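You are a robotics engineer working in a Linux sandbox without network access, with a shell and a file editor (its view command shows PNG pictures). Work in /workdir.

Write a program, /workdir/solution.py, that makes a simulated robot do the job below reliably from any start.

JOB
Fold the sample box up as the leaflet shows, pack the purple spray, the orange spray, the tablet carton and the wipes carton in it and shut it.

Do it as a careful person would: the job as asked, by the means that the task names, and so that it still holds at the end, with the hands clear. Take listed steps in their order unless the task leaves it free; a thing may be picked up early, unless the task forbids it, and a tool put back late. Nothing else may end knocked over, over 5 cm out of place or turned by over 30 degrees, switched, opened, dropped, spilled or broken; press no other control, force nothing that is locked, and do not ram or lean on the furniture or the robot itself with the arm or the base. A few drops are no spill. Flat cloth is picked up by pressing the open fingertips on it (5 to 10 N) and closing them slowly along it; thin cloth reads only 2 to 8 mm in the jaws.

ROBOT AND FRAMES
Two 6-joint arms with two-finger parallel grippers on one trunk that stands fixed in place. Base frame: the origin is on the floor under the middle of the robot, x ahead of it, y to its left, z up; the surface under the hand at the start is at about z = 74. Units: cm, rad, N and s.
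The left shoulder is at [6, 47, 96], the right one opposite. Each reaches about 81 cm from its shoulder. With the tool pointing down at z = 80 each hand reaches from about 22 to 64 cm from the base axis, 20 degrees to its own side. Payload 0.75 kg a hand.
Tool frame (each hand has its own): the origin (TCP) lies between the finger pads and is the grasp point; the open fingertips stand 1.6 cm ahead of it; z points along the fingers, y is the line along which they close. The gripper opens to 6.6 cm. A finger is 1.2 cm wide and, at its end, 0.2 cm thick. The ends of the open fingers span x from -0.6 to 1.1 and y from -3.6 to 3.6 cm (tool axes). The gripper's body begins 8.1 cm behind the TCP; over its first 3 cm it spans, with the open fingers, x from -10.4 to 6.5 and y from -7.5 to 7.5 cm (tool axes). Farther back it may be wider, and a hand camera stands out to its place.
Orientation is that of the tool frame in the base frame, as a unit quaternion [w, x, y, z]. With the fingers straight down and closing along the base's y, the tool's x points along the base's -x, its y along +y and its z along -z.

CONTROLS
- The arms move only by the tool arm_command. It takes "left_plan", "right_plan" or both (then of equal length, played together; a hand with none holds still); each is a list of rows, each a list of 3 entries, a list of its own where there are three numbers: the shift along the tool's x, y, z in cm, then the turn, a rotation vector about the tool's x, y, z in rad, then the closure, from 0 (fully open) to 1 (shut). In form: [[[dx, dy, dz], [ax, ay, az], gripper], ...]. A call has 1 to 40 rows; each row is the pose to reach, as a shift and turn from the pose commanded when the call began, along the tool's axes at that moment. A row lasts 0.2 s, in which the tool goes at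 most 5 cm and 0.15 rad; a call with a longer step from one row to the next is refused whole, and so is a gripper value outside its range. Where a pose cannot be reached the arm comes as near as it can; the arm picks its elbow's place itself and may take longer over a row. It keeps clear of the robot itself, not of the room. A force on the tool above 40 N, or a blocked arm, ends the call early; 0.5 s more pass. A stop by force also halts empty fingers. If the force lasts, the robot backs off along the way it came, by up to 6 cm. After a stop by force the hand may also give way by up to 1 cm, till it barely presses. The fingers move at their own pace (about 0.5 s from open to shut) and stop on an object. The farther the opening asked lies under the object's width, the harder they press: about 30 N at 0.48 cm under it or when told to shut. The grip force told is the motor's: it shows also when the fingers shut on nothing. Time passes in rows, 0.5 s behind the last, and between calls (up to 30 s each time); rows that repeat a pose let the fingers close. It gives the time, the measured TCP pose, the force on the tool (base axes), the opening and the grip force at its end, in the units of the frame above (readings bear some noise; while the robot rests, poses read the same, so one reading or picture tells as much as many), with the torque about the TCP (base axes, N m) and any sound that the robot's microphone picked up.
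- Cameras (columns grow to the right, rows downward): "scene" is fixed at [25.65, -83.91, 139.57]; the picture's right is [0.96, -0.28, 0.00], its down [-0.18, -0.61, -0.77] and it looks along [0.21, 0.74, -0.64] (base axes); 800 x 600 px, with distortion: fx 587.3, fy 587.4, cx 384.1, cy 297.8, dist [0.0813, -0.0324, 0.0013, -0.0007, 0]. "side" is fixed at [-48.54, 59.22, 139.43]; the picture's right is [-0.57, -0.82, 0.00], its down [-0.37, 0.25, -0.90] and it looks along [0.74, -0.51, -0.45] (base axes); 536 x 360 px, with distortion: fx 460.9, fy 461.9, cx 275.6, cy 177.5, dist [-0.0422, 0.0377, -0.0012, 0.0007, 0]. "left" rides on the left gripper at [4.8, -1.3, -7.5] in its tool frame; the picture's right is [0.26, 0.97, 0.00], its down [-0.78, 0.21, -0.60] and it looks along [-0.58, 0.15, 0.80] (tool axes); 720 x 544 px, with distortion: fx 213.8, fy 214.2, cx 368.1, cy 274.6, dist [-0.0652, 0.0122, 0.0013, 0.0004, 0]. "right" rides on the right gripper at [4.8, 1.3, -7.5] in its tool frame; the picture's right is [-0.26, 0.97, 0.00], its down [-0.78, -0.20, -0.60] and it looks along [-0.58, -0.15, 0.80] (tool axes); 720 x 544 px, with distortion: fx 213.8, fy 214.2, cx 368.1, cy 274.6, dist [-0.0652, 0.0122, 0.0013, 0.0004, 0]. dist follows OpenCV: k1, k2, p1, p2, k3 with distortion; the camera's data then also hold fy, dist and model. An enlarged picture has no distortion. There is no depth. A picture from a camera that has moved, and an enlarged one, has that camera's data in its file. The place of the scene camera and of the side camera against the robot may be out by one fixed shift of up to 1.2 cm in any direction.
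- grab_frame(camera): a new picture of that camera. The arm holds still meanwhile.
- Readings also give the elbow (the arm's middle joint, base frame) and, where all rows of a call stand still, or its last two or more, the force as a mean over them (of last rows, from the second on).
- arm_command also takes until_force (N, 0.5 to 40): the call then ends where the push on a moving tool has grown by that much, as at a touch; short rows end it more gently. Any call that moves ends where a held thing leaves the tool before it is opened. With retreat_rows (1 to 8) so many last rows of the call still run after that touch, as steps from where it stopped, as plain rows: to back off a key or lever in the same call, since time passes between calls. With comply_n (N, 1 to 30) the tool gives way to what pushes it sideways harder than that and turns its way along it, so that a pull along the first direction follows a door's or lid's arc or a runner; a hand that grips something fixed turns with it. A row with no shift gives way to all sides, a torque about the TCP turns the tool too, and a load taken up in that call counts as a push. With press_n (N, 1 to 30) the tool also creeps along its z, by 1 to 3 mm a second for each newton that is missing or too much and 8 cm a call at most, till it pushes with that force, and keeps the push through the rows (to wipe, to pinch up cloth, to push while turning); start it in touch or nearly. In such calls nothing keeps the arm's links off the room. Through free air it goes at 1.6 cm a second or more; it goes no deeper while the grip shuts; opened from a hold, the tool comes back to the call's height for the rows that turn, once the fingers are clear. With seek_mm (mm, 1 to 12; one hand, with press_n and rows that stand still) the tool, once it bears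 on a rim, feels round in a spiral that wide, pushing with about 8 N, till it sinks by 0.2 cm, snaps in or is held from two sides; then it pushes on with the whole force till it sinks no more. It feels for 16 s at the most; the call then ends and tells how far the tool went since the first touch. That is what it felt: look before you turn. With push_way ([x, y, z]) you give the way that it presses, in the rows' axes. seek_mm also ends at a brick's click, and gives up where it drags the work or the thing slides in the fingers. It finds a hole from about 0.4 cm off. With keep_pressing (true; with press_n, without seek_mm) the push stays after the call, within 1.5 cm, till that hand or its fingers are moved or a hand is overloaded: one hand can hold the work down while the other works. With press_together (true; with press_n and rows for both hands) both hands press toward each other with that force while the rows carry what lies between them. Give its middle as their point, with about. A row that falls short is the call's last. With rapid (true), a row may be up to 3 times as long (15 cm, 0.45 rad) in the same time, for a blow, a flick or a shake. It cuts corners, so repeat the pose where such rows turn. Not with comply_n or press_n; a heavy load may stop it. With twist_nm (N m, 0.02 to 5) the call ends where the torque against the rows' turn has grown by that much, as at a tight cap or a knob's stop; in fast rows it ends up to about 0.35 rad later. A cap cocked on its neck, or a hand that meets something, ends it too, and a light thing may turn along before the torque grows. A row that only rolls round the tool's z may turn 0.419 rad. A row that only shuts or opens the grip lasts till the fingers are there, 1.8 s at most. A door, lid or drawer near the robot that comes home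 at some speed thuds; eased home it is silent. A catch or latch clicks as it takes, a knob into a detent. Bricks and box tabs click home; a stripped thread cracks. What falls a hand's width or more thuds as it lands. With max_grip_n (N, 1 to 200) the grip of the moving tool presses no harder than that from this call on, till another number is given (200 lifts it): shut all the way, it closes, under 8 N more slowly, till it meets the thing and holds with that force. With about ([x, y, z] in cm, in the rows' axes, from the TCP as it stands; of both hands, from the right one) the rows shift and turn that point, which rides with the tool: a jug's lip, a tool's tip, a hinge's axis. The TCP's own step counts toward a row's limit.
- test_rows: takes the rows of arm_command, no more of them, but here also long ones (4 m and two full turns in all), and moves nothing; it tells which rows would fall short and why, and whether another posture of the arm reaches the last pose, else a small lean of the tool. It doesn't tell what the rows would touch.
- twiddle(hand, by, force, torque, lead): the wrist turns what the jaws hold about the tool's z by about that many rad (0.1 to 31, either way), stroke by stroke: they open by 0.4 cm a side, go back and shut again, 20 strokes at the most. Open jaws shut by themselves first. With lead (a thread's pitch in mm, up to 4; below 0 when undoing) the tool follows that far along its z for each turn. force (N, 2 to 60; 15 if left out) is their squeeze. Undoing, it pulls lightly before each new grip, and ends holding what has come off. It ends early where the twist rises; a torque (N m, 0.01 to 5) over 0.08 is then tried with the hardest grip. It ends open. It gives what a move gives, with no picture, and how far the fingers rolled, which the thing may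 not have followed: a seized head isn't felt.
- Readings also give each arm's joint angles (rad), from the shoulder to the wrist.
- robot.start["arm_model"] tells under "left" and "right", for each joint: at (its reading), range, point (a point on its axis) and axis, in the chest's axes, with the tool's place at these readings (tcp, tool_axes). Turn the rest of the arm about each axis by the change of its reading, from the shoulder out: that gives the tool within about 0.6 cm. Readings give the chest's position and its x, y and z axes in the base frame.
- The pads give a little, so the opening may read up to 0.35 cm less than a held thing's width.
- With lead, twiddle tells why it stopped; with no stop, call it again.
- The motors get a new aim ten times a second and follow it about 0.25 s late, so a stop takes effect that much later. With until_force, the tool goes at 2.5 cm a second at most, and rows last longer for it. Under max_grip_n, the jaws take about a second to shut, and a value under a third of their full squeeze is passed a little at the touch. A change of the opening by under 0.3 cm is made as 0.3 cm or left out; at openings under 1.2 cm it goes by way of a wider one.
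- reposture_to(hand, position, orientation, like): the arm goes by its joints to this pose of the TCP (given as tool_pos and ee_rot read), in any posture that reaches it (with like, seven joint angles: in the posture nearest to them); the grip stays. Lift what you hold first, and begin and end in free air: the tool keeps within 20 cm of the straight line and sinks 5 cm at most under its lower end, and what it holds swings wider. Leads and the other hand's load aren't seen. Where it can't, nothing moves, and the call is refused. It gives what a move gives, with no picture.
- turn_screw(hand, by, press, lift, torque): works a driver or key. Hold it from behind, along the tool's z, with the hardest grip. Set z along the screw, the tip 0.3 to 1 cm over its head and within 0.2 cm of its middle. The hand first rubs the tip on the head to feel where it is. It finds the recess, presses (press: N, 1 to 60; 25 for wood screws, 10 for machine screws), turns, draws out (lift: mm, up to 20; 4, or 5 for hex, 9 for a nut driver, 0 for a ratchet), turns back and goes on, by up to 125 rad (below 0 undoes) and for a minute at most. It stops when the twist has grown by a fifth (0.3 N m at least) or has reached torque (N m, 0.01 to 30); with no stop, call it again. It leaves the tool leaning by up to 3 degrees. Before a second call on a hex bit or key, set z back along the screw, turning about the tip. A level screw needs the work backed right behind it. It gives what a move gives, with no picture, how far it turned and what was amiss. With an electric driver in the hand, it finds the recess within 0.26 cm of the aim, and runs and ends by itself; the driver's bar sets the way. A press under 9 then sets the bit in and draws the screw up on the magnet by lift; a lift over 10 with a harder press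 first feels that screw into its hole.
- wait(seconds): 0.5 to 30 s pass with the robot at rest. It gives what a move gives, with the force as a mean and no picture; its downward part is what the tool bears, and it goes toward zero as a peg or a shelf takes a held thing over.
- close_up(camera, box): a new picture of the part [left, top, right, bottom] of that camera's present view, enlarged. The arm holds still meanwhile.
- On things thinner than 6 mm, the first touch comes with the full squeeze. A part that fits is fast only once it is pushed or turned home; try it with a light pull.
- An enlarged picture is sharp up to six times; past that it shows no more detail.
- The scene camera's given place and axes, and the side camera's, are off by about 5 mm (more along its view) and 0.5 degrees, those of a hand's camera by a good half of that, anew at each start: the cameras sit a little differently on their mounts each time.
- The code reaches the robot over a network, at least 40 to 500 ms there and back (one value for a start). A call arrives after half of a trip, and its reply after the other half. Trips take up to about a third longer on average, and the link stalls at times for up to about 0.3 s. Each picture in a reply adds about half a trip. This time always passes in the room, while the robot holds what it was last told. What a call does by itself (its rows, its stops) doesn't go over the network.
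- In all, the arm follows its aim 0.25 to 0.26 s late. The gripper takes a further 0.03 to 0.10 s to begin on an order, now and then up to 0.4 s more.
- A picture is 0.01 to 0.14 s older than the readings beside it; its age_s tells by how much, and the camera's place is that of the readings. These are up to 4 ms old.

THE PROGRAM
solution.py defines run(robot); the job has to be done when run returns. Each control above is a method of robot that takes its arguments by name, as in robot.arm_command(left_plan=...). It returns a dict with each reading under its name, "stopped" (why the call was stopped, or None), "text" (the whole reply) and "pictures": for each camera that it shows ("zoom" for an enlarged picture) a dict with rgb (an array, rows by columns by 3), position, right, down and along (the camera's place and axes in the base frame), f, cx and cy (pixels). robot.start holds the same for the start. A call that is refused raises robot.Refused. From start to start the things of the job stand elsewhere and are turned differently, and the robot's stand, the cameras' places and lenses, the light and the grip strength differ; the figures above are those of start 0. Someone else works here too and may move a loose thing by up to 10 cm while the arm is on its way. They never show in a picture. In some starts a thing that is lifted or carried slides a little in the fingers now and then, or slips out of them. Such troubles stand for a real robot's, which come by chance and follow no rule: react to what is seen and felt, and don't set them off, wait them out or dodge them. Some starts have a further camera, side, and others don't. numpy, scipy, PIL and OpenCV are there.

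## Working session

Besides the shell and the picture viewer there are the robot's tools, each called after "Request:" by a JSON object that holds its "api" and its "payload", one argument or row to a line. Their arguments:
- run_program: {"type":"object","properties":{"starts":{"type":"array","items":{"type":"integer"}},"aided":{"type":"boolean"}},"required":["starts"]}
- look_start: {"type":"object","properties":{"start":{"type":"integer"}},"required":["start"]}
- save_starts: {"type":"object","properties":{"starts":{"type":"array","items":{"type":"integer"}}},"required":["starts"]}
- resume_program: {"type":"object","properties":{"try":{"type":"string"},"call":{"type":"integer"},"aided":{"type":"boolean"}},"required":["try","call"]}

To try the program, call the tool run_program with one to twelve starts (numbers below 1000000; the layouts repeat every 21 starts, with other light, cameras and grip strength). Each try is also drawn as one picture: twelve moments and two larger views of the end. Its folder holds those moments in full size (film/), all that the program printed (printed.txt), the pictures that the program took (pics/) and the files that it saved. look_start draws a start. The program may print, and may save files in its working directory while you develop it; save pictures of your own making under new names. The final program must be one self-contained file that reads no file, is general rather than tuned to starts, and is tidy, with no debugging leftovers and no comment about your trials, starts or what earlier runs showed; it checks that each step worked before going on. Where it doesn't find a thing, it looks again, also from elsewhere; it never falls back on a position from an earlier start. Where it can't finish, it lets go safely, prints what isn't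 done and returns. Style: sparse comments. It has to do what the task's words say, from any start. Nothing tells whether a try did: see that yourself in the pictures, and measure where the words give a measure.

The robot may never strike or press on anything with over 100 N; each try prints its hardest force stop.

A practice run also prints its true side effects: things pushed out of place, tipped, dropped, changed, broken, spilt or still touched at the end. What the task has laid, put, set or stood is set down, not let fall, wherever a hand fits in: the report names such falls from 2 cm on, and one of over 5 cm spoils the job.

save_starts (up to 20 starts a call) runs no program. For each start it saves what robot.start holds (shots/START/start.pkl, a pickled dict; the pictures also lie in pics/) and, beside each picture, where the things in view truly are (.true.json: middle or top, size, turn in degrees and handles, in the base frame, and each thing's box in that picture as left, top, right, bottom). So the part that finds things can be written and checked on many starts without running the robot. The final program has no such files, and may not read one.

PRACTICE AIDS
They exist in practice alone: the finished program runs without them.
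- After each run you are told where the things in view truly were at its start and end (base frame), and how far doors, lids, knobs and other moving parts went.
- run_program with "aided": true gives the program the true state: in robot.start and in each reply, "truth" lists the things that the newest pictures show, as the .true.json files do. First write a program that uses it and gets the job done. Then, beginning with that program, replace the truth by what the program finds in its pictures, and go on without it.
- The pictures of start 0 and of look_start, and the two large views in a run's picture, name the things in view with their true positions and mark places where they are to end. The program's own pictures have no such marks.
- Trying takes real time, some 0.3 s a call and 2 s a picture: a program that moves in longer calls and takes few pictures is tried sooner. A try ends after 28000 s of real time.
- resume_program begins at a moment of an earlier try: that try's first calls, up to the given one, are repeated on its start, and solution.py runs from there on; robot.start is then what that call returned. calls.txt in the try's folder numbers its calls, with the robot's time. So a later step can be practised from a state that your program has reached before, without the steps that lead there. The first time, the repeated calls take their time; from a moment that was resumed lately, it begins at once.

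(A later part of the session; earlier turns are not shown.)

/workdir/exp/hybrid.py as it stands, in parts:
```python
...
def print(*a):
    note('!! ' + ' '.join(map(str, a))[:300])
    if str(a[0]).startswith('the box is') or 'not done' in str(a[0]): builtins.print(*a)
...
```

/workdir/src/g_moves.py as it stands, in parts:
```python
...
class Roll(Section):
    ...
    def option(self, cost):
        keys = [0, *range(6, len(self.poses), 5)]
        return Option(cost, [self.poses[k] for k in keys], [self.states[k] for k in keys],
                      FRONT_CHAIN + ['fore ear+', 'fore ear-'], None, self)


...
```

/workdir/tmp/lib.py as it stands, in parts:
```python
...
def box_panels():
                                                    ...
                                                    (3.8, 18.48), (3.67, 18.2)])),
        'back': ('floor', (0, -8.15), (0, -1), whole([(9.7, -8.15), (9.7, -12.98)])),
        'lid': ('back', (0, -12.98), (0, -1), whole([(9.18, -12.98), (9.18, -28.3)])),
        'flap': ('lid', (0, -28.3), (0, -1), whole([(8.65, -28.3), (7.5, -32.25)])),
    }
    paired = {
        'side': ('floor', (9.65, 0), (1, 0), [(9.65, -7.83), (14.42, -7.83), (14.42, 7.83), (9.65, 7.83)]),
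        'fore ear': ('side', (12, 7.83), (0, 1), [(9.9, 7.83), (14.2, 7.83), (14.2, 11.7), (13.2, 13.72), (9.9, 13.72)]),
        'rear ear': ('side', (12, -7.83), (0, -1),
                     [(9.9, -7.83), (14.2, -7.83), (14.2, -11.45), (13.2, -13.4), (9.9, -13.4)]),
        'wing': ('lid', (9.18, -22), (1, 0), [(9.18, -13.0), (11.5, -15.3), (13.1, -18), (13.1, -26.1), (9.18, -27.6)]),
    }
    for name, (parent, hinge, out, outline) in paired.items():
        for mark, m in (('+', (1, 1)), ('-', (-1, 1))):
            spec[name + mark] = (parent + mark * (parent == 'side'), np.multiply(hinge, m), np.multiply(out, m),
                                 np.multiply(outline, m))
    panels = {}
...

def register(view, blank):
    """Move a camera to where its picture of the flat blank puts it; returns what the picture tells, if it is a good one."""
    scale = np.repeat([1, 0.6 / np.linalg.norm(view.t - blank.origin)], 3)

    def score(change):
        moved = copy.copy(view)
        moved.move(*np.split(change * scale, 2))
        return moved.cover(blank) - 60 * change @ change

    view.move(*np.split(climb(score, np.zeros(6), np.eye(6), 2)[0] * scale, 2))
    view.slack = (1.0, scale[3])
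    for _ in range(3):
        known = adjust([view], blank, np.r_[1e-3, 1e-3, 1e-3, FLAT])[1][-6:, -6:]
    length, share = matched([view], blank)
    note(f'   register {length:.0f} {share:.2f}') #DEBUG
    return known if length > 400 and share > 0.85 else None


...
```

Request:
{"api": "run_program", "payload": {
  "starts": [9,0,3,13,16,19,5,14],
  "aided": true
}}

```text
start 9: the program ran to its end; ended at 1380 s after 1380 calls; force stops 5, the hardest at 40 N; side effects: none; picture: runs/088_start9/film.png
truly, at the start (base frame, cm): sample box middle [38.3, -8.9, 74.1], turned 176.0 degrees; purple spray middle [27.6, 26.2, 76.1], turned -92.0 degrees; sample box inside top [38.3, -9.1, 74.3], turned 176.0 degrees; orange spray middle [27.4, 19.8, 76.1], turned -92.0 degrees; tablet carton middle [50.3, 14.1, 75.1], turned 4.0 degrees; wipes carton middle [51.7, 25.2, 75.0], turned 37.0 degrees; bottle rest middle [27.4, 23.0, 74.6], turned -92.0 degrees; sample box right side middle [26.3, -8.1, 74.1], turned to 0.0 degrees (shut 90.0, open 0.0); sample box right front ear middle [27.0, 2.6, 74.1], turned to -0.0 degrees (shut 90.0, open 0.0); sample box inner wall middle [39.4, 7.0, 74.1], turned to 0.0 degrees (shut 90.0, open 0.0); sample box right back ear middle [25.6, -18.6, 74.1], turned to 0.0 degrees (shut 90.0, open 0.0); sample box front wall middle [39.0, 1.6, 74.1], turned to -0.0 degrees (shut 90.0, open 0.0); sample box wall top middle [39.2, 4.4, 74.1], turned to -0.0 degrees (shut 90.0, open 0.0); sample box back wall middle [37.6, -19.5, 74.1], turned to -0.0 degrees (shut 90.0, open 0.0); sample box left side middle [50.3, -9.7, 74.1], turned to 0.0 degrees (shut 90.0, open 0.0); sample box right lid wing middle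 [25.9, -29.1, 74.1], turned to 0.0 degrees (shut 90.0, open 0.0)
truly, at the end (base frame, cm): sample box middle [36.4, -5.6, 74.2], turned -179.0 degrees; purple spray middle [27.6, 26.2, 76.1], turned -92.0 degrees; sample box inside top [36.4, -5.8, 74.3], turned -179.0 degrees; orange spray middle [27.4, 19.8, 76.1], turned -92.0 degrees; tablet carton middle [50.3, 14.1, 75.1], turned 4.0 degrees; wipes carton middle [51.7, 25.2, 75.0], turned 37.0 degrees; sample box right lid wing middle [25.9, -26.9, 74.2], turned to 0.1 degrees (shut 90.0, open 0.0); sample box lid flap middle [37.1, -35.9, 74.2], turned to 0.1 degrees (shut 90.0, open 0.0); bottle rest middle [27.4, 23.0, 74.6], turned -92.0 degrees; sample box lid middle [36.9, -26.3, 74.2], turned to -0.0 degrees (shut 90.0, open 0.0); sample box right back ear middle [29.6, -13.7, 76.6], turned to 89.3 degrees (shut 90.0, open 0.0); sample box back wall middle [36.6, -16.2, 74.2], turned to 0.0 degrees (shut 90.0, open 0.0); sample box left lid wing middle [47.9, -26.3, 74.2], turned to 0.1 degrees (shut 90.0, open 0.0); sample box left back ear middle [43.5, -13.5, 76.6], turned to 86.4 degrees (shut 90.0, open 0.0); sample box right side middle [26.7, -5.9, 76.6], turned to 88.5 degrees (shut 90.0, open 0.0); folded teal t-shirt middle [42.7, -62.0, 76.9], turned -89.0 degrees
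truly, parts that move: sample box right side turns from 90 (shut) to 0 (open) degrees: 0 at the start, 0 to 160.5 on the way, 88.5 at the end; sample box right front ear turns from 90 (shut) to 0 (open) degrees: -0 at the start, -75.6 to 113 on the way, 71.5 at the end; sample box inner wall turns from 90 (shut) to 0 (open) degrees: 0 at the start, -0.8 to 25.6 on the way, 10.4 at the end; sample box right back ear turns from 90 (shut) to 0 (open) degrees: 0 at the start, -75.5 to 172 on the way, 89.3 at the end; sample box front wall turns from 90 (shut) to 0 (open) degrees: -0 at the start, -4.2 to 76.4 on the way, 11.5 at the end; sample box wall top turns from 90 (shut) to 0 (open) degrees: -0 at the start, -0 to 157.3 on the way, 91.8 at the end; sample box back wall turns from 90 (shut) to 0 (open) degrees: -0 at the start, -3.8 to 0.1 on the way, 0 at the end; sample box left side turns from 90 (shut) to 0 (open) degrees: 0 at the start, 0 to 161.5 on the way, 89.5 at the end
the front wall does not lock; not done: folding it, packing it, shutting it

start 0: the program ran to its end; ended at 2660 s after 1815 calls; force stops 3, the hardest at 42 N; side effects: none; picture: runs/088_start0/film.png
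truly, at the start (base frame, cm): sample box middle [43.4, -14.5, 74.1], turned 165.0 degrees; purple spray middle [31.5, 19.7, 76.1], turned -25.0 degrees; sample box inside top [43.3, -14.6, 74.3], turned 165.0 degrees; orange spray middle [37.3, 17.0, 76.1], turned -25.0 degrees; tablet carton middle [66.2, 16.3, 75.1], turned 137.0 degrees; wipes carton middle [54.1, 18.5, 75.0], turned 91.0 degrees; sample box right side middle [31.7, -11.3, 74.1], turned to 0.0 degrees (shut 90.0, open 0.0); sample box right back ear middle [29.0, -21.4, 74.1], turned to 0.0 degrees (shut 90.0, open 0.0); sample box right front ear middle [34.6, -0.9, 74.1], turned to -0.0 degrees (shut 90.0, open 0.0); sample box back wall middle [40.6, -24.7, 74.1], turned to -0.0 degrees (shut 90.0, open 0.0); bottle rest middle [34.3, 18.3, 74.6], turned -25.0 degrees; sample box front wall middle [46.2, -4.3, 74.1], turned to -0.0 degrees (shut 90.0, open 0.0); sample box wall top middle [46.9, -1.6, 74.1], turned to -0.0 degrees (shut 90.0, open 0.0); sample box right lid wing middle [27.2, -31.7, 74.1], turned to 0.0 degrees (shut 90.0, open 0.0); sample box inner wall middle [47.6, 1.0, 74.1], turned to 0.0 degrees (shut 90.0, open 0.0); sample box lid middle [37.9, -34.4, 74.1], turned to 0.0 degrees (shut 90.0, open 0.0)
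truly, at the end (base frame, cm): sample box middle [31.7, -2.2, 74.1], turned -168.0 degrees; purple spray middle [32.5, -7.8, 75.9], turned -78.0 degrees; sample box inside top [31.8, -2.3, 74.3], turned -168.0 degrees; orange spray middle [34.1, -3.6, 75.9], turned 105.0 degrees; tablet carton middle [31.9, 0.1, 75.4], turned -171.0 degrees; wipes carton middle [46.6, 6.1, 75.0], turned 119.0 degrees; sample box lid flap middle [37.3, -27.9, 85.1], turned to 59.4 degrees (shut 90.0, open 0.0); sample box right lid wing middle [26.7, -22.5, 81.5], turned to 89.9 degrees (shut 90.0, open 0.0); sample box lid middle [35.8, -21.0, 79.7], turned to -0.8 degrees (shut 90.0, open 0.0); bottle rest middle [34.1, 18.3, 74.6], turned -25.0 degrees; sample box left lid wing middle [44.6, -18.6, 81.5], turned to 92.5 degrees (shut 90.0, open 0.0); sample box right back ear middle [26.6, -11.2, 76.6], turned to 91.6 degrees (shut 90.0, open 0.0); sample box back wall middle [33.9, -12.2, 75.3], turned to 27.1 degrees (shut 90.0, open 0.0); sample box wall top middle [30.1, 5.5, 79.0], turned to 81.0 degrees (shut 90.0, open 0.0); sample box front wall middle [30.0, 5.8, 76.6], turned to 89.5 degrees (shut 90.0, open 0.0); sample box inner wall middle [30.1, 5.1, 76.7], turned to 98.0 degrees (shut 90.0, open 0.0)
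truly, parts that move: sample box right side turns from 90 (shut) to 0 (open) degrees: 0 at the start, 0 to 150.1 on the way, 89.8 at the end; sample box right back ear turns from 90 (shut) to 0 (open) degrees: 0 at the start, -33.7 to 171.2 on the way, 91.6 at the end; sample box right front ear turns from 90 (shut) to 0 (open) degrees: -0 at the start, -33.3 to 170.1 on the way, 89.6 at the end; sample box back wall turns from 90 (shut) to 0 (open) degrees: -0 at the start, -0.3 to 78.2 on the way, 27.1 at the end; sample box front wall turns from 90 (shut) to 0 (open) degrees: -0 at the start, -8.9 to 90.6 on the way, 89.5 at the end; sample box wall top turns from 90 (shut) to 0 (open) degrees: -0 at the start, -0.1 to 97.3 on the way, 81 at the end; sample box right lid wing turns from 90 (shut) to 0 (open) degrees: 0 at the start, 0 to 164.1 on the way, 89.9 at the end; sample box inner wall turns from 90 (shut) to 0 (open) degrees: 0 at the start, 0 to 110.4 on the way, 98 at the end
the wipes carton is not packed; not done: packing it, shutting it

start 3: the program ran to its end; ended at 1558 s after 1456 calls; force stops 2, the hardest at 40 N; side effects: none; picture: runs/088_start3/film.png
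truly, at the start (base frame, cm): sample box middle [44.8, -18.3, 74.1], turned -178.0 degrees; purple spray middle [40.4, 10.7, 76.1], turned 85.0 degrees; sample box inside top [44.8, -18.4, 74.3], turned -178.0 degrees; orange spray middle [41.0, 17.0, 76.1], turned 85.0 degrees; tablet carton middle [56.7, 2.7, 75.1], turned 110.0 degrees; wipes carton middle [61.8, 14.6, 75.0], turned -139.0 degrees; sample box right side middle [32.7, -18.6, 74.1], turned to 0.0 degrees (shut 90.0, open 0.0); sample box right front ear middle [32.4, -7.9, 74.1], turned to -0.0 degrees (shut 90.0, open 0.0); bottle rest middle [40.8, 13.8, 74.6], turned 85.0 degrees; sample box front wall middle [44.5, -7.7, 74.1], turned to -0.0 degrees (shut 90.0, open 0.0); sample box wall top middle [44.4, -4.9, 74.1], turned to -0.0 degrees (shut 90.0, open 0.0); sample box inner wall middle [44.3, -2.3, 74.1], turned to 0.0 degrees (shut 90.0, open 0.0); sample box right back ear middle [33.0, -29.1, 74.1], turned to 0.0 degrees (shut 90.0, open 0.0); sample box back wall middle [45.1, -28.8, 74.1], turned to -0.0 degrees (shut 90.0, open 0.0); sample box left front ear middle [56.5, -7.2, 74.1], turned to -0.0 degrees (shut 90.0, open 0.0); sample box left side middle [56.8, -17.9, 74.1], turned to 0.0 degrees (shut 90.0, open 0.0)
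truly, at the end (base frame, cm): sample box middle [50.2, -11.5, 74.2], turned 179.0 degrees; purple spray middle [40.4, 10.7, 76.1], turned 85.0 degrees; sample box inside top [50.2, -11.7, 74.3], turned 179.0 degrees; orange spray middle [41.0, 17.0, 76.1], turned 85.0 degrees; tablet carton middle [57.2, 2.8, 75.1], turned 108.0 degrees; wipes carton middle [61.8, 14.6, 75.0], turned -139.0 degrees; sample box right lid wing middle [39.0, -32.3, 74.8], turned to 20.9 degrees (shut 90.0, open 0.0); sample box right back ear middle [43.2, -19.3, 76.5], turned to 88.0 degrees (shut 90.0, open 0.0); sample box lid middle [49.9, -32.1, 74.1], turned to 0.0 degrees (shut 90.0, open 0.0); sample box lid flap middle [49.8, -41.7, 74.2], turned to 0.1 degrees (shut 90.0, open 0.0); bottle rest middle [40.8, 13.8, 74.6], turned 85.0 degrees; sample box right side middle [40.6, -11.4, 76.6], turned to 91.1 degrees (shut 90.0, open 0.0); sample box back wall middle [50.0, -22.1, 74.2], turned to -0.0 degrees (shut 90.0, open 0.0); sample box left lid wing middle [59.0, -32.5, 76.0], turned to 93.8 degrees (shut 90.0, open 0.0); sample box left back ear middle [57.0, -19.6, 76.5], turned to 86.4 degrees (shut 90.0, open 0.0); sample box right front ear middle [43.6, -3.6, 76.5], turned to 89.6 degrees (shut 90.0, open 0.0)
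truly, parts that move: sample box right side turns from 90 (shut) to 0 (open) degrees: 0 at the start, -0.1 to 159.5 on the way, 91.1 at the end; sample box right front ear turns from 90 (shut) to 0 (open) degrees: -0 at the start, -73.1 to 168 on the way, 89.6 at the end; sample box front wall turns from 90 (shut) to 0 (open) degrees: -0 at the start, -6.1 to 90.7 on the way, 89.5 at the end; sample box wall top turns from 90 (shut) to 0 (open) degrees: -0 at the start, -0 to 97.6 on the way, 80.1 at the end; sample box inner wall turns from 90 (shut) to 0 (open) degrees: 0 at the start, 0 to 110.1 on the way, 98.9 at the end; sample box right back ear turns from 90 (shut) to 0 (open) degrees: 0 at the start, -73.5 to 169 on the way, 88 at the end; sample box back wall turns from 90 (shut) to 0 (open) degrees: -0 at the start, -0.3 to 1.4 on the way, -0 at the end; sample box left front ear turns from 90 (shut) to 0 (open) degrees: -0 at the start, -78.7 to 172 on the way, 89.6 at the end
the wing- does not stay up; not done: folding it, packing it, shutting it

start 13: the program ran to its end; ended at 1231 s after 1113 calls; force stops 2, the hardest at 40 N; side effects: none; picture: runs/088_start13/film.png
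truly, at the start (base frame, cm): sample box middle [43.4, -9.1, 74.1], turned 153.0 degrees; purple spray middle [37.7, 17.5, 76.1], turned 176.0 degrees; sample box inside top [43.4, -9.2, 74.3], turned 153.0 degrees; orange spray middle [31.3, 18.0, 76.1], turned 176.0 degrees; tablet carton middle [47.1, 15.8, 75.1], turned -169.0 degrees; wipes carton middle [61.3, 20.8, 75.0], turned -108.0 degrees; sample box right side middle [32.6, -3.7, 74.1], turned to 0.0 degrees (shut 90.0, open 0.0); sample box right back ear middle [28.0, -13.1, 74.1], turned to 0.0 degrees (shut 90.0, open 0.0); sample box right front ear middle [37.5, 5.9, 74.1], turned to -0.0 degrees (shut 90.0, open 0.0); sample box back wall middle [38.7, -18.6, 74.1], turned to -0.0 degrees (shut 90.0, open 0.0); sample box front wall middle [48.2, 0.4, 74.1], turned to -0.0 degrees (shut 90.0, open 0.0); sample box wall top middle [49.4, 2.8, 74.1], turned to -0.0 degrees (shut 90.0, open 0.0); bottle rest middle [34.5, 17.8, 74.6], turned 176.0 degrees; sample box inner wall middle [50.6, 5.2, 74.1], turned to 0.0 degrees (shut 90.0, open 0.0); sample box right lid wing middle [24.2, -22.9, 74.1], turned to 0.0 degrees (shut 90.0, open 0.0); sample box left side middle [54.2, -14.5, 74.1], turned to 0.0 degrees (shut 90.0, open 0.0)
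truly, at the end (base frame, cm): sample box middle [35.4, -13.2, 74.2], turned -170.0 degrees; purple spray middle [37.4, 17.7, 76.1], turned 175.0 degrees; sample box inside top [35.5, -13.3, 74.3], turned -170.0 degrees; orange spray middle [31.0, 18.2, 76.1], turned 175.0 degrees; tablet carton middle [47.1, 15.8, 75.1], turned -169.0 degrees; wipes carton middle [61.3, 20.8, 75.0], turned -108.0 degrees; sample box right lid wing middle [28.0, -35.6, 74.2], turned to 0.0 degrees (shut 90.0, open 0.0); sample box right back ear middle [29.9, -22.2, 76.5], turned to 86.1 degrees (shut 90.0, open 0.0); sample box lid middle [38.9, -33.5, 74.1], turned to 0.0 degrees (shut 90.0, open 0.0); sample box lid flap middle [40.5, -43.0, 74.2], turned to 0.0 degrees (shut 90.0, open 0.0); sample box back wall middle [37.2, -23.6, 74.2], turned to -0.0 degrees (shut 90.0, open 0.0); sample box right side middle [25.9, -14.8, 76.6], turned to 90.5 degrees (shut 90.0, open 0.0); bottle rest middle [34.3, 18.0, 74.6], turned 175.0 degrees; sample box left back ear middle [43.7, -19.9, 76.6], turned to 86.1 degrees (shut 90.0, open 0.0); sample box left lid wing middle [49.8, -32.0, 74.2], turned to 0.0 degrees (shut 90.0, open 0.0); sample box left side middle [45.0, -11.5, 76.6], turned to 89.5 degrees (shut 90.0, open 0.0)
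truly, parts that move: sample box right side turns from 90 (shut) to 0 (open) degrees: 0 at the start, 0 to 161.2 on the way, 90.5 at the end; sample box right back ear turns from 90 (shut) to 0 (open) degrees: 0 at the start, -78.9 to 163.7 on the way, 86.1 at the end; sample box right front ear turns from 90 (shut) to 0 (open) degrees: -0 at the start, -78.9 to 94 on the way, 54.9 at the end; sample box back wall turns from 90 (shut) to 0 (open) degrees: -0 at the start, -3.3 to 0.2 on the way, -0 at the end; sample box front wall turns from 90 (shut) to 0 (open) degrees: -0 at the start, -6.5 to 3.1 on the way, 0.3 at the end; sample box wall top turns from 90 (shut) to 0 (open) degrees: -0 at the start, -0 to 29 on the way, 29 at the end; sample box inner wall turns from 90 (shut) to 0 (open) degrees: 0 at the start, -0.8 to 1.8 on the way, -0.1 at the end; sample box right lid wing turns from 90 (shut) to 0 (open) degrees: 0 at the start, 0 to 0.1 on the way, 0 at the end
the front wall does not lock; not done: folding it, packing it, shutting it

start 16: the program ran to its end; ended at 1168 s after 1100 calls; force stops 3, the hardest at 40 N; side effects: none; picture: runs/088_start16/film.png
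truly, at the start (base frame, cm): sample box middle [41.3, -4.1, 74.2], turned 176.0 degrees; purple spray middle [40.2, 25.5, 76.1], turned -78.0 degrees; sample box inside top [41.3, -4.3, 74.3], turned 176.0 degrees; orange spray middle [41.5, 19.3, 76.1], turned -78.0 degrees; tablet carton middle [54.9, 23.1, 75.1], turned -90.0 degrees; wipes carton middle [62.2, 25.2, 75.0], turned 104.0 degrees; bottle rest middle [40.8, 22.4, 74.6], turned -79.0 degrees; sample box right side middle [29.2, -3.4, 74.2], turned to -0.0 degrees (shut 90.0, open 0.0); sample box inner wall middle [42.3, 11.8, 74.1], turned to 0.0 degrees (shut 90.0, open 0.0); sample box wall top middle [42.1, 9.2, 74.1], turned to 0.0 degrees (shut 90.0, open 0.0); sample box right front ear middle [29.9, 7.3, 74.1], turned to -0.0 degrees (shut 90.0, open 0.0); sample box front wall middle [41.9, 6.4, 74.1], turned to -0.0 degrees (shut 90.0, open 0.0); sample box right back ear middle [28.6, -13.9, 74.2], turned to 0.0 degrees (shut 90.0, open 0.0); sample box back wall middle [40.6, -14.7, 74.1], turned to -0.0 degrees (shut 90.0, open 0.0); sample box left side middle [53.3, -4.9, 74.2], turned to -0.0 degrees (shut 90.0, open 0.0); sample box left front ear middle [54.0, 5.8, 74.2], turned to 0.0 degrees (shut 90.0, open 0.0)
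truly, at the end (base frame, cm): sample box middle [40.1, -9.0, 74.2], turned 170.0 degrees; purple spray middle [40.2, 25.5, 76.1], turned -78.0 degrees; sample box inside top [40.1, -9.2, 74.3], turned 170.0 degrees; orange spray middle [41.5, 19.3, 76.1], turned -78.0 degrees; tablet carton middle [54.9, 23.1, 75.1], turned -90.0 degrees; wipes carton middle [62.2, 25.2, 75.0], turned 104.0 degrees; sample box right lid wing middle [25.6, -27.7, 74.1], turned to -1.3 degrees (shut 90.0, open 0.0); sample box lid flap middle [34.8, -38.8, 74.2], turned to 1.2 degrees (shut 90.0, open 0.0); sample box lid middle [36.5, -29.3, 74.1], turned to 0.1 degrees (shut 90.0, open 0.0); sample box right back ear middle [32.0, -15.3, 76.5], turned to 93.5 degrees (shut 90.0, open 0.0); bottle rest middle [40.8, 22.4, 74.6], turned -79.0 degrees; sample box back wall middle [38.3, -19.4, 74.2], turned to -0.1 degrees (shut 90.0, open 0.0); sample box left lid wing middle [47.3, -31.6, 74.2], turned to 1.3 degrees (shut 90.0, open 0.0); sample box left back ear middle [45.6, -18.1, 76.6], turned to 85.7 degrees (shut 90.0, open 0.0); sample box right side middle [30.7, -7.3, 76.6], turned to 91.0 degrees (shut 90.0, open 0.0); sample box inner wall middle [42.9, 6.3, 75.7], turned to -0.0 degrees (shut 90.0, open 0.0)
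truly, parts that move: sample box right side turns from 90 (shut) to 0 (open) degrees: -0 at the start, -0 to 161.7 on the way, 91 at the end; sample box inner wall turns from 90 (shut) to 0 (open) degrees: 0 at the start, -0.9 to 4.3 on the way, -0 at the end; sample box wall top turns from 90 (shut) to 0 (open) degrees: 0 at the start, 0 to 31 on the way, 31 at the end; sample box right front ear turns from 90 (shut) to 0 (open) degrees: -0 at the start, -78.9 to 164 on the way, 86.3 at the end; sample box front wall turns from 90 (shut) to 0 (open) degrees: -0 at the start, -13.9 to 4.3 on the way, 0 at the end; sample box right back ear turns from 90 (shut) to 0 (open) degrees: 0 at the start, -78.9 to 172 on the way, 93.5 at the end; sample box back wall turns from 90 (shut) to 0 (open) degrees: -0 at the start, -1.8 to 6.3 on the way, -0.1 at the end; sample box left side turns from 90 (shut) to 0 (open) degrees: -0 at the start, -0 to 161 on the way, 89.1 at the end
the front wall does not lock; not done: folding it, packing it, shutting it

start 19: the program ran to its end; ended at 1078 s after 933 calls; force stops 2, the hardest at 40 N; side effects: none; picture: runs/088_start19/film.png
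truly, at the start (base frame, cm): sample box middle [35.3, -6.8, 74.1], turned -149.0 degrees; purple spray middle [33.6, 24.0, 76.1], turned 180.0 degrees; sample box inside top [35.4, -6.9, 74.3], turned -149.0 degrees; orange spray middle [27.2, 24.0, 76.1], turned 180.0 degrees; tablet carton middle [59.2, 17.9, 75.1], turned 53.0 degrees; wipes carton middle [46.8, 19.6, 75.0], turned 164.0 degrees; sample box front wall middle [29.9, 2.3, 74.1], turned to -0.0 degrees (shut 90.0, open 0.0); sample box back wall middle [40.7, -15.9, 74.1], turned to -0.0 degrees (shut 90.0, open 0.0); sample box right side middle [24.9, -12.9, 74.1], turned to 0.0 degrees (shut 90.0, open 0.0); sample box left side middle [45.7, -0.6, 74.1], turned to 0.0 degrees (shut 90.0, open 0.0); sample box wall top middle [28.5, 4.7, 74.1], turned to -0.0 degrees (shut 90.0, open 0.0); sample box inner wall middle [27.1, 7.0, 74.1], turned to 0.0 degrees (shut 90.0, open 0.0); sample box right front ear middle [19.4, -3.7, 74.1], turned to -0.0 degrees (shut 90.0, open 0.0); sample box right back ear middle [30.3, -22.0, 74.1], turned to 0.0 degrees (shut 90.0, open 0.0); sample box left front ear middle [40.2, 8.6, 74.1], turned to -0.0 degrees (shut 90.0, open 0.0); sample box left back ear middle [51.0, -9.7, 74.1], turned to 0.0 degrees (shut 90.0, open 0.0)
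truly, at the end (base frame, cm): sample box middle [41.4, -10.6, 74.2], turned 177.0 degrees; purple spray middle [33.6, 24.0, 76.1], turned 180.0 degrees; sample box inside top [41.4, -10.8, 74.3], turned 177.0 degrees; orange spray middle [27.2, 24.0, 76.1], turned 180.0 degrees; tablet carton middle [59.2, 17.9, 75.1], turned 53.0 degrees; wipes carton middle [46.8, 19.6, 75.0], turned 164.0 degrees; sample box right lid wing middle [29.4, -31.0, 74.2], turned to 0.5 degrees (shut 90.0, open 0.0); bottle rest middle [30.4, 24.1, 74.6], turned 180.0 degrees; sample box lid flap middle [40.0, -40.8, 74.2], turned to 0.1 degrees (shut 90.0, open 0.0); sample box lid middle [40.5, -31.2, 74.2], turned to -0.0 degrees (shut 90.0, open 0.0); sample box right back ear middle [28.9, -20.6, 74.2], turned to 0.5 degrees (shut 90.0, open 0.0); sample box back wall middle [40.9, -21.2, 74.2], turned to 0.0 degrees (shut 90.0, open 0.0); sample box right side middle [29.3, -10.0, 74.2], turned to 0.6 degrees (shut 90.0, open 0.0); sample box left lid wing middle [51.5, -32.0, 74.2], turned to 0.2 degrees (shut 90.0, open 0.0); folded teal t-shirt middle [42.7, -62.0, 76.9], turned -89.0 degrees; sample box left back ear middle [52.3, -21.0, 76.5], turned to -37.8 degrees (shut 90.0, open 0.0)
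truly, parts that move: sample box front wall turns from 90 (shut) to 0 (open) degrees: -0 at the start, -0.1 to 1 on the way, 0.1 at the end; sample box back wall turns from 90 (shut) to 0 (open) degrees: -0 at the start, -1 to 0.7 on the way, 0 at the end; sample box right side turns from 90 (shut) to 0 (open) degrees: 0 at the start, 0 to 0.6 on the way, 0.6 at the end; sample box left side turns from 90 (shut) to 0 (open) degrees: 0 at the start, 0 to 161 on the way, 88.3 at the end; sample box wall top turns from 90 (shut) to 0 (open) degrees: -0 at the start, -0 to 0.1 on the way, 0 at the end; sample box inner wall turns from 90 (shut) to 0 (open) degrees: 0 at the start, 0 to 0.1 on the way, 0 at the end; sample box right front ear turns from 90 (shut) to 0 (open) degrees: -0 at the start, -0.1 to 1.2 on the way, 0.6 at the end; sample box right back ear turns from 90 (shut) to 0 (open) degrees: 0 at the start, 0 to 0.7 on the way, 0.5 at the end
the side- does not stay up; not done: folding it, packing it, shutting it

start 5: the program ran to its end; ended at 1745 s after 1726 calls; force stops 3, the hardest at 40 N; side effects: none; picture: runs/088_start5/film.png
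truly, at the start (base frame, cm): sample box middle [46.2, -2.8, 74.1], turned -158.0 degrees; purple spray middle [41.0, 25.5, 76.1], turned -8.0 degrees; sample box inside top [46.3, -3.0, 74.3], turned -158.0 degrees; orange spray middle [47.3, 24.6, 76.1], turned -8.0 degrees; tablet carton middle [70.6, 25.2, 75.1], turned -24.0 degrees; wipes carton middle [60.8, 16.8, 75.0], turned -103.0 degrees; sample box right side middle [35.0, -7.4, 74.1], turned to 0.0 degrees (shut 90.0, open 0.0); sample box right front ear middle [31.0, 2.5, 74.1], turned to -0.0 degrees (shut 90.0, open 0.0); sample box right back ear middle [39.1, -17.1, 74.1], turned to 0.0 degrees (shut 90.0, open 0.0); sample box front wall middle [42.2, 7.0, 74.1], turned to -0.0 degrees (shut 90.0, open 0.0); sample box back wall middle [50.2, -12.6, 74.1], turned to -0.0 degrees (shut 90.0, open 0.0); bottle rest middle [44.1, 25.0, 74.6], turned -8.0 degrees; sample box wall top middle [41.2, 9.5, 74.1], turned to -0.0 degrees (shut 90.0, open 0.0); sample box inner wall middle [40.1, 12.0, 74.1], turned to 0.0 degrees (shut 90.0, open 0.0); sample box right lid wing middle [43.9, -26.4, 74.1], turned to 0.0 degrees (shut 90.0, open 0.0); sample box left side middle [57.4, 1.8, 74.1], turned to 0.0 degrees (shut 90.0, open 0.0)
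truly, at the end (base frame, cm): sample box middle [34.6, -1.3, 74.1], turned 169.0 degrees; purple spray middle [33.4, -6.7, 75.9], turned 79.0 degrees; sample box inside top [34.5, -1.4, 74.3], turned 169.0 degrees; orange spray middle [31.9, -2.8, 75.9], turned -101.0 degrees; tablet carton middle [31.2, 2.0, 75.4], turned -101.0 degrees; wipes carton middle [38.4, 1.1, 75.3], turned 170.0 degrees; bottle rest middle [43.3, 25.0, 74.6], turned -9.0 degrees; sample box back wall middle [33.0, -9.4, 76.6], turned to 87.4 degrees (shut 90.0, open 0.0); sample box right front ear middle [29.4, 7.7, 76.5], turned to 89.6 degrees (shut 90.0, open 0.0); sample box right back ear middle [26.3, -7.7, 76.5], turned to 89.4 degrees (shut 90.0, open 0.0); sample box left back ear middle [39.9, -10.3, 76.6], turned to 89.4 degrees (shut 90.0, open 0.0); sample box wall top middle [36.0, 6.4, 79.0], turned to 80.3 degrees (shut 90.0, open 0.0); sample box front wall middle [36.1, 6.8, 76.6], turned to 89.5 degrees (shut 90.0, open 0.0); sample box inner wall middle [36.0, 6.1, 76.7], turned to 98.7 degrees (shut 90.0, open 0.0); sample box lid flap middle [35.9, 5.6, 76.6], turned to 85.9 degrees (shut 90.0, open 0.0); sample box lid middle [34.4, -2.0, 78.8], turned to 93.8 degrees (shut 90.0, open 0.0)
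truly, parts that move: sample box right side turns from 90 (shut) to 0 (open) degrees: 0 at the start, 0 to 161.1 on the way, 90.3 at the end; sample box right front ear turns from 90 (shut) to 0 (open) degrees: -0 at the start, -78.8 to 170.4 on the way, 89.6 at the end; sample box right back ear turns from 90 (shut) to 0 (open) degrees: 0 at the start, -78.7 to 172 on the way, 89.4 at the end; sample box front wall turns from 90 (shut) to 0 (open) degrees: -0 at the start, -9.2 to 90.6 on the way, 89.5 at the end; sample box back wall turns from 90 (shut) to 0 (open) degrees: -0 at the start, -0.3 to 90.5 on the way, 87.4 at the end; sample box wall top turns from 90 (shut) to 0 (open) degrees: -0 at the start, -0.1 to 97.2 on the way, 80.3 at the end; sample box inner wall turns from 90 (shut) to 0 (open) degrees: 0 at the start, -0.1 to 110.1 on the way, 98.7 at the end; sample box right lid wing turns from 90 (shut) to 0 (open) degrees: 0 at the start, 0 to 164.9 on the way, 88.1 at the end
the box is folded, packed and shut

start 14: the program ran to its end; ended at 1401 s after 1214 calls; force stops 3, the hardest at 40 N; side effects: none; picture: runs/088_start14/film.png
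truly, at the start (base frame, cm): sample box middle [41.8, -18.6, 74.1], turned 169.0 degrees; purple spray middle [37.3, 20.3, 76.1], turned -114.0 degrees; sample box inside top [41.7, -18.7, 74.3], turned 169.0 degrees; orange spray middle [34.7, 14.4, 76.1], turned -114.0 degrees; tablet carton middle [51.3, 12.2, 75.1], turned 44.0 degrees; wipes carton middle [63.4, 20.3, 75.0], turned -109.0 degrees; bottle rest middle [35.9, 17.4, 74.6], turned -114.0 degrees; sample box right side middle [29.9, -16.4, 74.1], turned to 0.0 degrees (shut 90.0, open 0.0); sample box right front ear middle [31.9, -5.8, 74.1], turned to -0.0 degrees (shut 90.0, open 0.0); sample box front wall middle [43.7, -8.2, 74.1], turned to -0.0 degrees (shut 90.0, open 0.0); sample box right back ear middle [28.0, -26.7, 74.1], turned to 0.0 degrees (shut 90.0, open 0.0); sample box wall top middle [44.2, -5.5, 74.1], turned to -0.0 degrees (shut 90.0, open 0.0); sample box inner wall middle [44.7, -2.8, 74.1], turned to 0.0 degrees (shut 90.0, open 0.0); sample box back wall middle [39.8, -29.0, 74.1], turned to -0.0 degrees (shut 90.0, open 0.0); sample box left side middle [53.6, -20.8, 74.1], turned to 0.0 degrees (shut 90.0, open 0.0); sample box left front ear middle [55.6, -10.2, 74.1], turned to -0.0 degrees (shut 90.0, open 0.0)
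truly, at the end (base frame, cm): sample box middle [30.0, -10.6, 74.2], turned 167.0 degrees; purple spray middle [37.3, 20.3, 76.1], turned -114.0 degrees; sample box inside top [29.9, -10.7, 74.3], turned 167.0 degrees; orange spray middle [34.7, 14.4, 76.1], turned -114.0 degrees; tablet carton middle [51.3, 12.2, 75.1], turned 44.0 degrees; wipes carton middle [63.4, 20.3, 75.0], turned -109.0 degrees; sample box lid flap middle [23.1, -40.0, 74.2], turned to 0.1 degrees (shut 90.0, open 0.0); sample box lid middle [25.3, -30.7, 74.1], turned to 0.0 degrees (shut 90.0, open 0.0); sample box left lid wing middle [36.0, -33.5, 74.2], turned to 0.8 degrees (shut 90.0, open 0.0); sample box right lid wing middle [14.4, -28.4, 74.2], turned to 0.3 degrees (shut 90.0, open 0.0); sample box back wall middle [27.6, -20.9, 74.2], turned to -0.0 degrees (shut 90.0, open 0.0); sample box left back ear middle [35.2, -20.0, 76.8], turned to 87.0 degrees (shut 90.0, open 0.0); sample box right back ear middle [21.5, -16.4, 76.6], turned to 94.4 degrees (shut 90.0, open 0.0); bottle rest middle [35.9, 17.4, 74.6], turned -114.0 degrees; sample box left side middle [39.6, -12.8, 76.6], turned to 84.8 degrees (shut 90.0, open 0.0); sample box right side middle [20.6, -8.4, 76.6], turned to 89.9 degrees (shut 90.0, open 0.0)
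truly, parts that move: sample box right side turns from 90 (shut) to 0 (open) degrees: 0 at the start, -0.3 to 161.5 on the way, 89.9 at the end; sample box right front ear turns from 90 (shut) to 0 (open) degrees: -0 at the start, -78.9 to 168.1 on the way, 92.1 at the end; sample box front wall turns from 90 (shut) to 0 (open) degrees: -0 at the start, -1.3 to 58.5 on the way, 12.2 at the end; sample box right back ear turns from 90 (shut) to 0 (open) degrees: 0 at the start, -78.9 to 172 on the way, 94.4 at the end; sample box wall top turns from 90 (shut) to 0 (open) degrees: -0 at the start, -0 to 8.1 on the way, 0.9 at the end; sample box inner wall turns from 90 (shut) to 0 (open) degrees: 0 at the start, 0 to 6.7 on the way, 1.1 at the end; sample box back wall turns from 90 (shut) to 0 (open) degrees: -0 at the start, -0.3 to 0.2 on the way, -0 at the end; sample box left side turns from 90 (shut) to 0 (open) degrees: 0 at the start, 0 to 161.2 on the way, 84.8 at the end
the front wall does not lock; not done: folding it, packing it, shutting it
```

```bash
cd /workdir; cat > lg.py <<'EOF'
"""lg.py DIR [from_call [to_call]] : compact log, one line per action"""
import sys,re
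d=sys.argv[1]; a=int(sys.argv[2]) if len(sys.argv)>2 else 0; b=int(sys.argv[3]) if len(sys.argv)>3 else 99999
out=''
for l in open(f'/workdir/runs/{d}/log.txt'):
    m=re.match(r' *(\d+) +(\d+) (.*)',l)
    if not m: out+='\n'+l.rstrip(); continue
    n,t,s=int(m[1]),m[2],m[3]
    if not a<=n<=b or 'register' in s or re.match(r' +(left|right) \[',s): continue
    top=not s.startswith('  ') and not s.startswith('!!')
    s=re.sub(r' +',' ',s).strip()
    s=re.sub(r'\[ ?(-?[\d.]+) +(-?[\d.]+) +(-?[\d.]+) ?\]',lambda m:'' if 'look' in s and 'BAD' not in s else m[0],s)
    for x,y in (('stopped in row','stop'),(' hand): the force on the tool passed its limit at',')F'),(' hand): the held thing left the tool',')LEFT'),(' rows',''),('right','R'),('left','L'),('fore ear','fe'),('rear ear','re'),('side','s'),('stroke','S'),('front','f'),('inner','i'),('miss R ','m'),('miss L ','mL'),('look ','lk'),(' | ',' '),('plan ','p'),('peak ','k'),('wing','w'),(', ',','),('=','')):
        s=s.replace(x,y)
    s=re.sub(r' +',' ',s)
    out+=(f'\n{n} ' if top else ' ; ')+s
print(out.strip())
EOF
grep -c -E 'BAD|LOST' runs/088*/log.txt; python3 lg.py 088_start9 120 | cut -c1-420
```

```text
runs/088_start0/log.txt:1
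runs/088_start13/log.txt:0
runs/088_start14/log.txt:39
runs/088_start16/log.txt:1
runs/088_start19/log.txt:0
runs/088_start3/log.txt:0
runs/088_start5/log.txt:0
runs/088_start9/log.txt:0
; m0.00
132 drag R to (34.7,-8.9,-4) (35.2,-8.9,-2) s+0 s-0
139 S R s+ (5.5,0,-1) p43 k30 ; m0.14 ; op 4.77(5.71) 6N (34.9,-8.9,-3) s+33 ; lk2 (34.4,-9.0,-3) s+12
164 S R s+ (5.5,0,-1) p63 k29 ; m0.16 ; op 4.4(5.05) 6N (33.9,-9.0,-4) s+56 ; lk2 (33.6,-9.1,-4) s+26
191 S R s+ (3,0,-1) p83 k29 ; m0.03 ; op 3.7(4.39) 0N (33.0,-9.2,-4) s+77 ; lk4 (32.5,-9.2,-4) s+39
218 S R s+ (3,0,-1) p118 k27 ; m0.11 ; op 2.22(2.59) 0N (32.4,-9.3,-4) s+118 ; lk3 (32.1,-9.3,-4) s+63
247 S R s+ (0,0,-1) p157 k28 ; m0.03 ; op 1.33(1.36) 9N (32.1,-9.3,-4) s+144 ; lk2 (31.7,-9.3,-4) s+77 fe+-2 re+-2
276 S R s+ (0,0,-1) p165 k26 ; m-0.01 ; op 1.22(1.09) 10N (31.8,-9.3,-4) s+147 ; lk2 (31.5,-9.3,-4) s+83 fe+-6 re+-7
303 S R s+ (0,0,-1) p163 k25 ; m0.01 ; op 1.33(1.25) 9N (31.5,-9.3,-4) s+149 ; lk2 (31.2,-9.3,-4) s+86 fe+-10 re+-10
330 S R s+ (0,0,-1) p163 k24 ; m-0.01 ; op 1.33(1.18) 20N (31.3,-9.3,-4) s+162 ; lk2 (31.2,-9.3,-4) s+91 fe+-39 re+-39 ; lk2 (39.3,-12.2,-36) s+89
366 drag R to (39.8,-12.2,-36) (39.3,-12.2,-36) s+89 s-0
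373 S R s- (-5.5,0,1) p44 k33 ; m0.17 ; op 4.7(5.70) 3N (39.4,-12.2,-35) s-33 ; lk3 (39.9,-12.5,-36) s-11
399 S R s- (-3,-12,1) p62 k33 ; m0.16 ; op 4.59(5.08) 6N (39.9,-12.5,-35) s-52 ; lk3 (40.2,-12.9,-35) s-23
425 S R s- (-3,-12,1) p72 k33 ; m0.16 ; op 4.22(4.78) 5N (40.2,-12.8,-35) s-68 ; lk3 (40.5,-13.1,-35) s-32
451 S R s- (-3,-12,1) p86 k33 ; m0.07 ; op 3.48(4.28) 0N (40.9,-13.5,-36) s-80 ; lk2 (41.8,-14.0,-37) s-42
477 S R s- (0,-12,1) p129 k32 ; m0.09 ; op 1.37(1.75) 0N (41.8,-13.9,-37) s-127 ; lk2 (42.3,-14.4,-37) s-67
505 S R s- (-3,-12,1) p161 k31 ; m0.04 ; op 1.37(1.23) 20N (42.1,-14.2,-37) s-155 ; lk2 (42.7,-14.5,-36) s-81 fe--31 re--32
530 S R s- (-3,-12,1) p165 k31 ; m0.06 ; !! stop 20 (R)F 40 N,of 23 ; lk2 (43.2,-14.9,-36) s-86 fe--34 re--34
557 S R s- (-5.5,0,1) p165 k32 ; m0.03 ; !! stop 23 (R)LEFT,of 23 ; lk2 (43.4,-15.2,-36) s-91 fe--36 re--36 ; lk2 {'re-': -8} (29.9,-8.8,0) s+89
596 drag R to (30.0,-9.1,0) (29.9,-8.8,0) s+89 s-91 ; lk1 {'fe-': -9,'re-': -8} (29.9,-8.8,0)
609 sweep L fe+ p171 ; m-0.00 ; bent (29.9,-8.8,0) s+86 fe+163 ; lk2 {'fe-': -9} (29.9,-8.9,0) s+82 fe+84 ; lk1 {'fe-': -9} (29.9,-8.9,0)
644 sweep L fe+ p183 ; m0.01 ; bent (29.9,-8.8,0) s+82 fe+172 ; lk2 {'fe-': -8} (29.9,-8.9,0) s+82 fe+93 ; lk1 {'fe-': -8} (29.9,-8.9,0) ; lk2 {'fe-': -8} (35.6,-8.9,0) s+89
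686 drag R to (36.3,-8.9,-0) (35.6,-8.9,0) s+89 s-91 ; lk1 {'fe-': -4} (35.6,-8.9,0)
701 sweep L fe- p171 ; m-0.10 ; !! stop 19 (L)F 40 N,of 28 ; lk3 (37.7,-10.8,-1) s-91 fe-6
738 sweep L fe- p171 ; m-0.07 ; bent (37.7,-12.6,9) s-94 fe-94 ; lk2 (37.5,-12.5,9) s-94 fe-94
776 sweep R re+ p171 ; mL-0.20 ; bent (37.5,-12.5,9) s+86 re+166 ; lk2 (37.5,-12.5,9) s+78 re+87
811 sweep R re- p171 ; mL-0.24 ; !! stop 15 (R)F 40 N,of 25 ; lk3 (38.8,-11.7,13) s-94 re-8
846 sweep R re- p171 ; mL-0.17 ; !! stop 11 (R)F 40 N,of 17 ; lk4 {'re-': 7} (39.8,-11.2,16) s-94 re-60
881 sweep R re- p171 ; mL-0.18 ; bent (39.9,-11.3,16) s-90 re-17 ; lk2 {'fe-': 41} (39.8,-11.2,16) s-90 re-17
916 sweep R re- p183 ; mL-0.19 ; bent (40.0,-11.0,17) s-78 re-172 ; lk2 (40.0,-11.0,17) s-78 re-90
948 straighten R s+ ; lk2 (39.9,-11.0,17) s+92
969 straighten R s- ; lk2 (39.6,-11.0,17) s-92
996 prise L - -8.0 24 ; down (39.3,-11.1,17) f4 rim2 i2 s+92 s-90 ; up (39.3,-11.1,17) f0 rim25 i-1 s+92 s-90 fe+92 fe-55 ; lk2 {'f': 11,'rim': -24} (39.3,-11.1,17) f-0 s+92 s-90
1037 prise L - -8.0 24 ; down (39.0,-11.3,17) f0 rim21 i-1 s+92 s-90 ; up (39.0,-11.4,17) f0 rim25 i-0 s+92 s-90 fe+92 fe-55 ; lk2 (39.0,-11.4,17) f0 s+92 s-90
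1078 prise L + 8.0 12 ; down (38.8,-11.5,17) f0 rim19 i-0 s+90 s-90 ; up (38.8,-11.5,17) f32 rim52 i8 s+90 s-90 fe+92 fe-61 ; lk3 {'s-': -17} (38.8,-11.7,17) f12 s+89 s-90 ; lk1 {'s-': 10} (38.8,-11.7,17) ; lk2 (32.9,-5.7,1) s+89
1126 drag R to (33.3,-5.7,0) (32.9,-5.7,1) s+89 s-73
1139 roll L 0 ; m-0.04 ; op 0.22 0N (32.9,-5.6,1) f38 rim51 i8 s+89 s-69 fe+92 fe-62 ; op 0.26 0N (32.9,-5.6,1) f73 rim52 i8 s+89 s-70 fe+92 fe-83 ; op 0.59 0N (32.9,-5.6,1) f76 rim70 i12 s+89 s-81 fe+92 fe-88 ; op 4.48 0N (32.9,-5.6,1) f30 rim112 i8 s+89 s-89 fe+92 fe-84 ; !! stop 5 (L)F 40 N,of 6 ; lk4 {'rim': -38,'i': 41,'fe+': -4} (32.9,-5.7,1) f38 rim67 i2 s+89 s-87 fe+93 fe-82 ; lk1 {'fe+': -4} (32.9,-5.7,1)
1184 roll L 0 ; m0.04 ; op 0.59 0N (32.9,-5.6,1) f63 rim93 i4 s+89 s-85 fe+93 fe-87 ; op 4.44 1N (32.9,-5.6,1) f13 rim121 i7 s+90 s-91 fe+88 fe-82 ; op 4.07 0N (32.9,-5.6,1) f-0 rim149 i7 s+90 s-90 fe+93 fe-93 ; op 2.66 0N (32.9,-5.6,1) f2 rim154 i7 s+90 s-87 fe+98 fe-97 ; op 1.04 0N (32.9,-5.6,1) f5 rim152 i6 s+89 s-85 fe+99 fe-97 ; seat op 0.3 clicks 0 (32.9,-5.6,1) f-0 rim157 i7 ; seat op 0.3 clicks 0 (32.9,-5.6,1
1248 drag R to (35.3,-5.9,1) (34.7,-5.8,1) s+89 s-82 ; lk2 (36.4,-5.8,1) s+89
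1265 drag R to (37.0,-5.9,1) (36.4,-5.8,1) s+89 s-82
1274 straighten R s- ; lk2 {'rim': 62,'i': 14,'fe+': 19,'fe-': 40} (36.3,-5.8,1) s-89
1301 prise L + 8.0 0 ; down (36.3,-5.9,1) f12 rim92 i10 s+89 s-89 ; up (36.3,-5.9,1) f12 rim92 i10 s+89 s-89 fe+93 fe-72 ; lk3 (36.3,-5.9,1) f12 s+89 s-89
1342 prise L + 8.0 0 ; down (36.3,-5.7,1) f12 rim92 i10 s+90 s-89 ; up (36.3,-5.7,1) f12 rim92 i10 s+90 s-89 fe+92 fe-72 ; lk3 (36.4,-5.6,1) f12 s+90 s-89 ; !! the f wall does not lock; not done: folding it,packing it,shutting it
```

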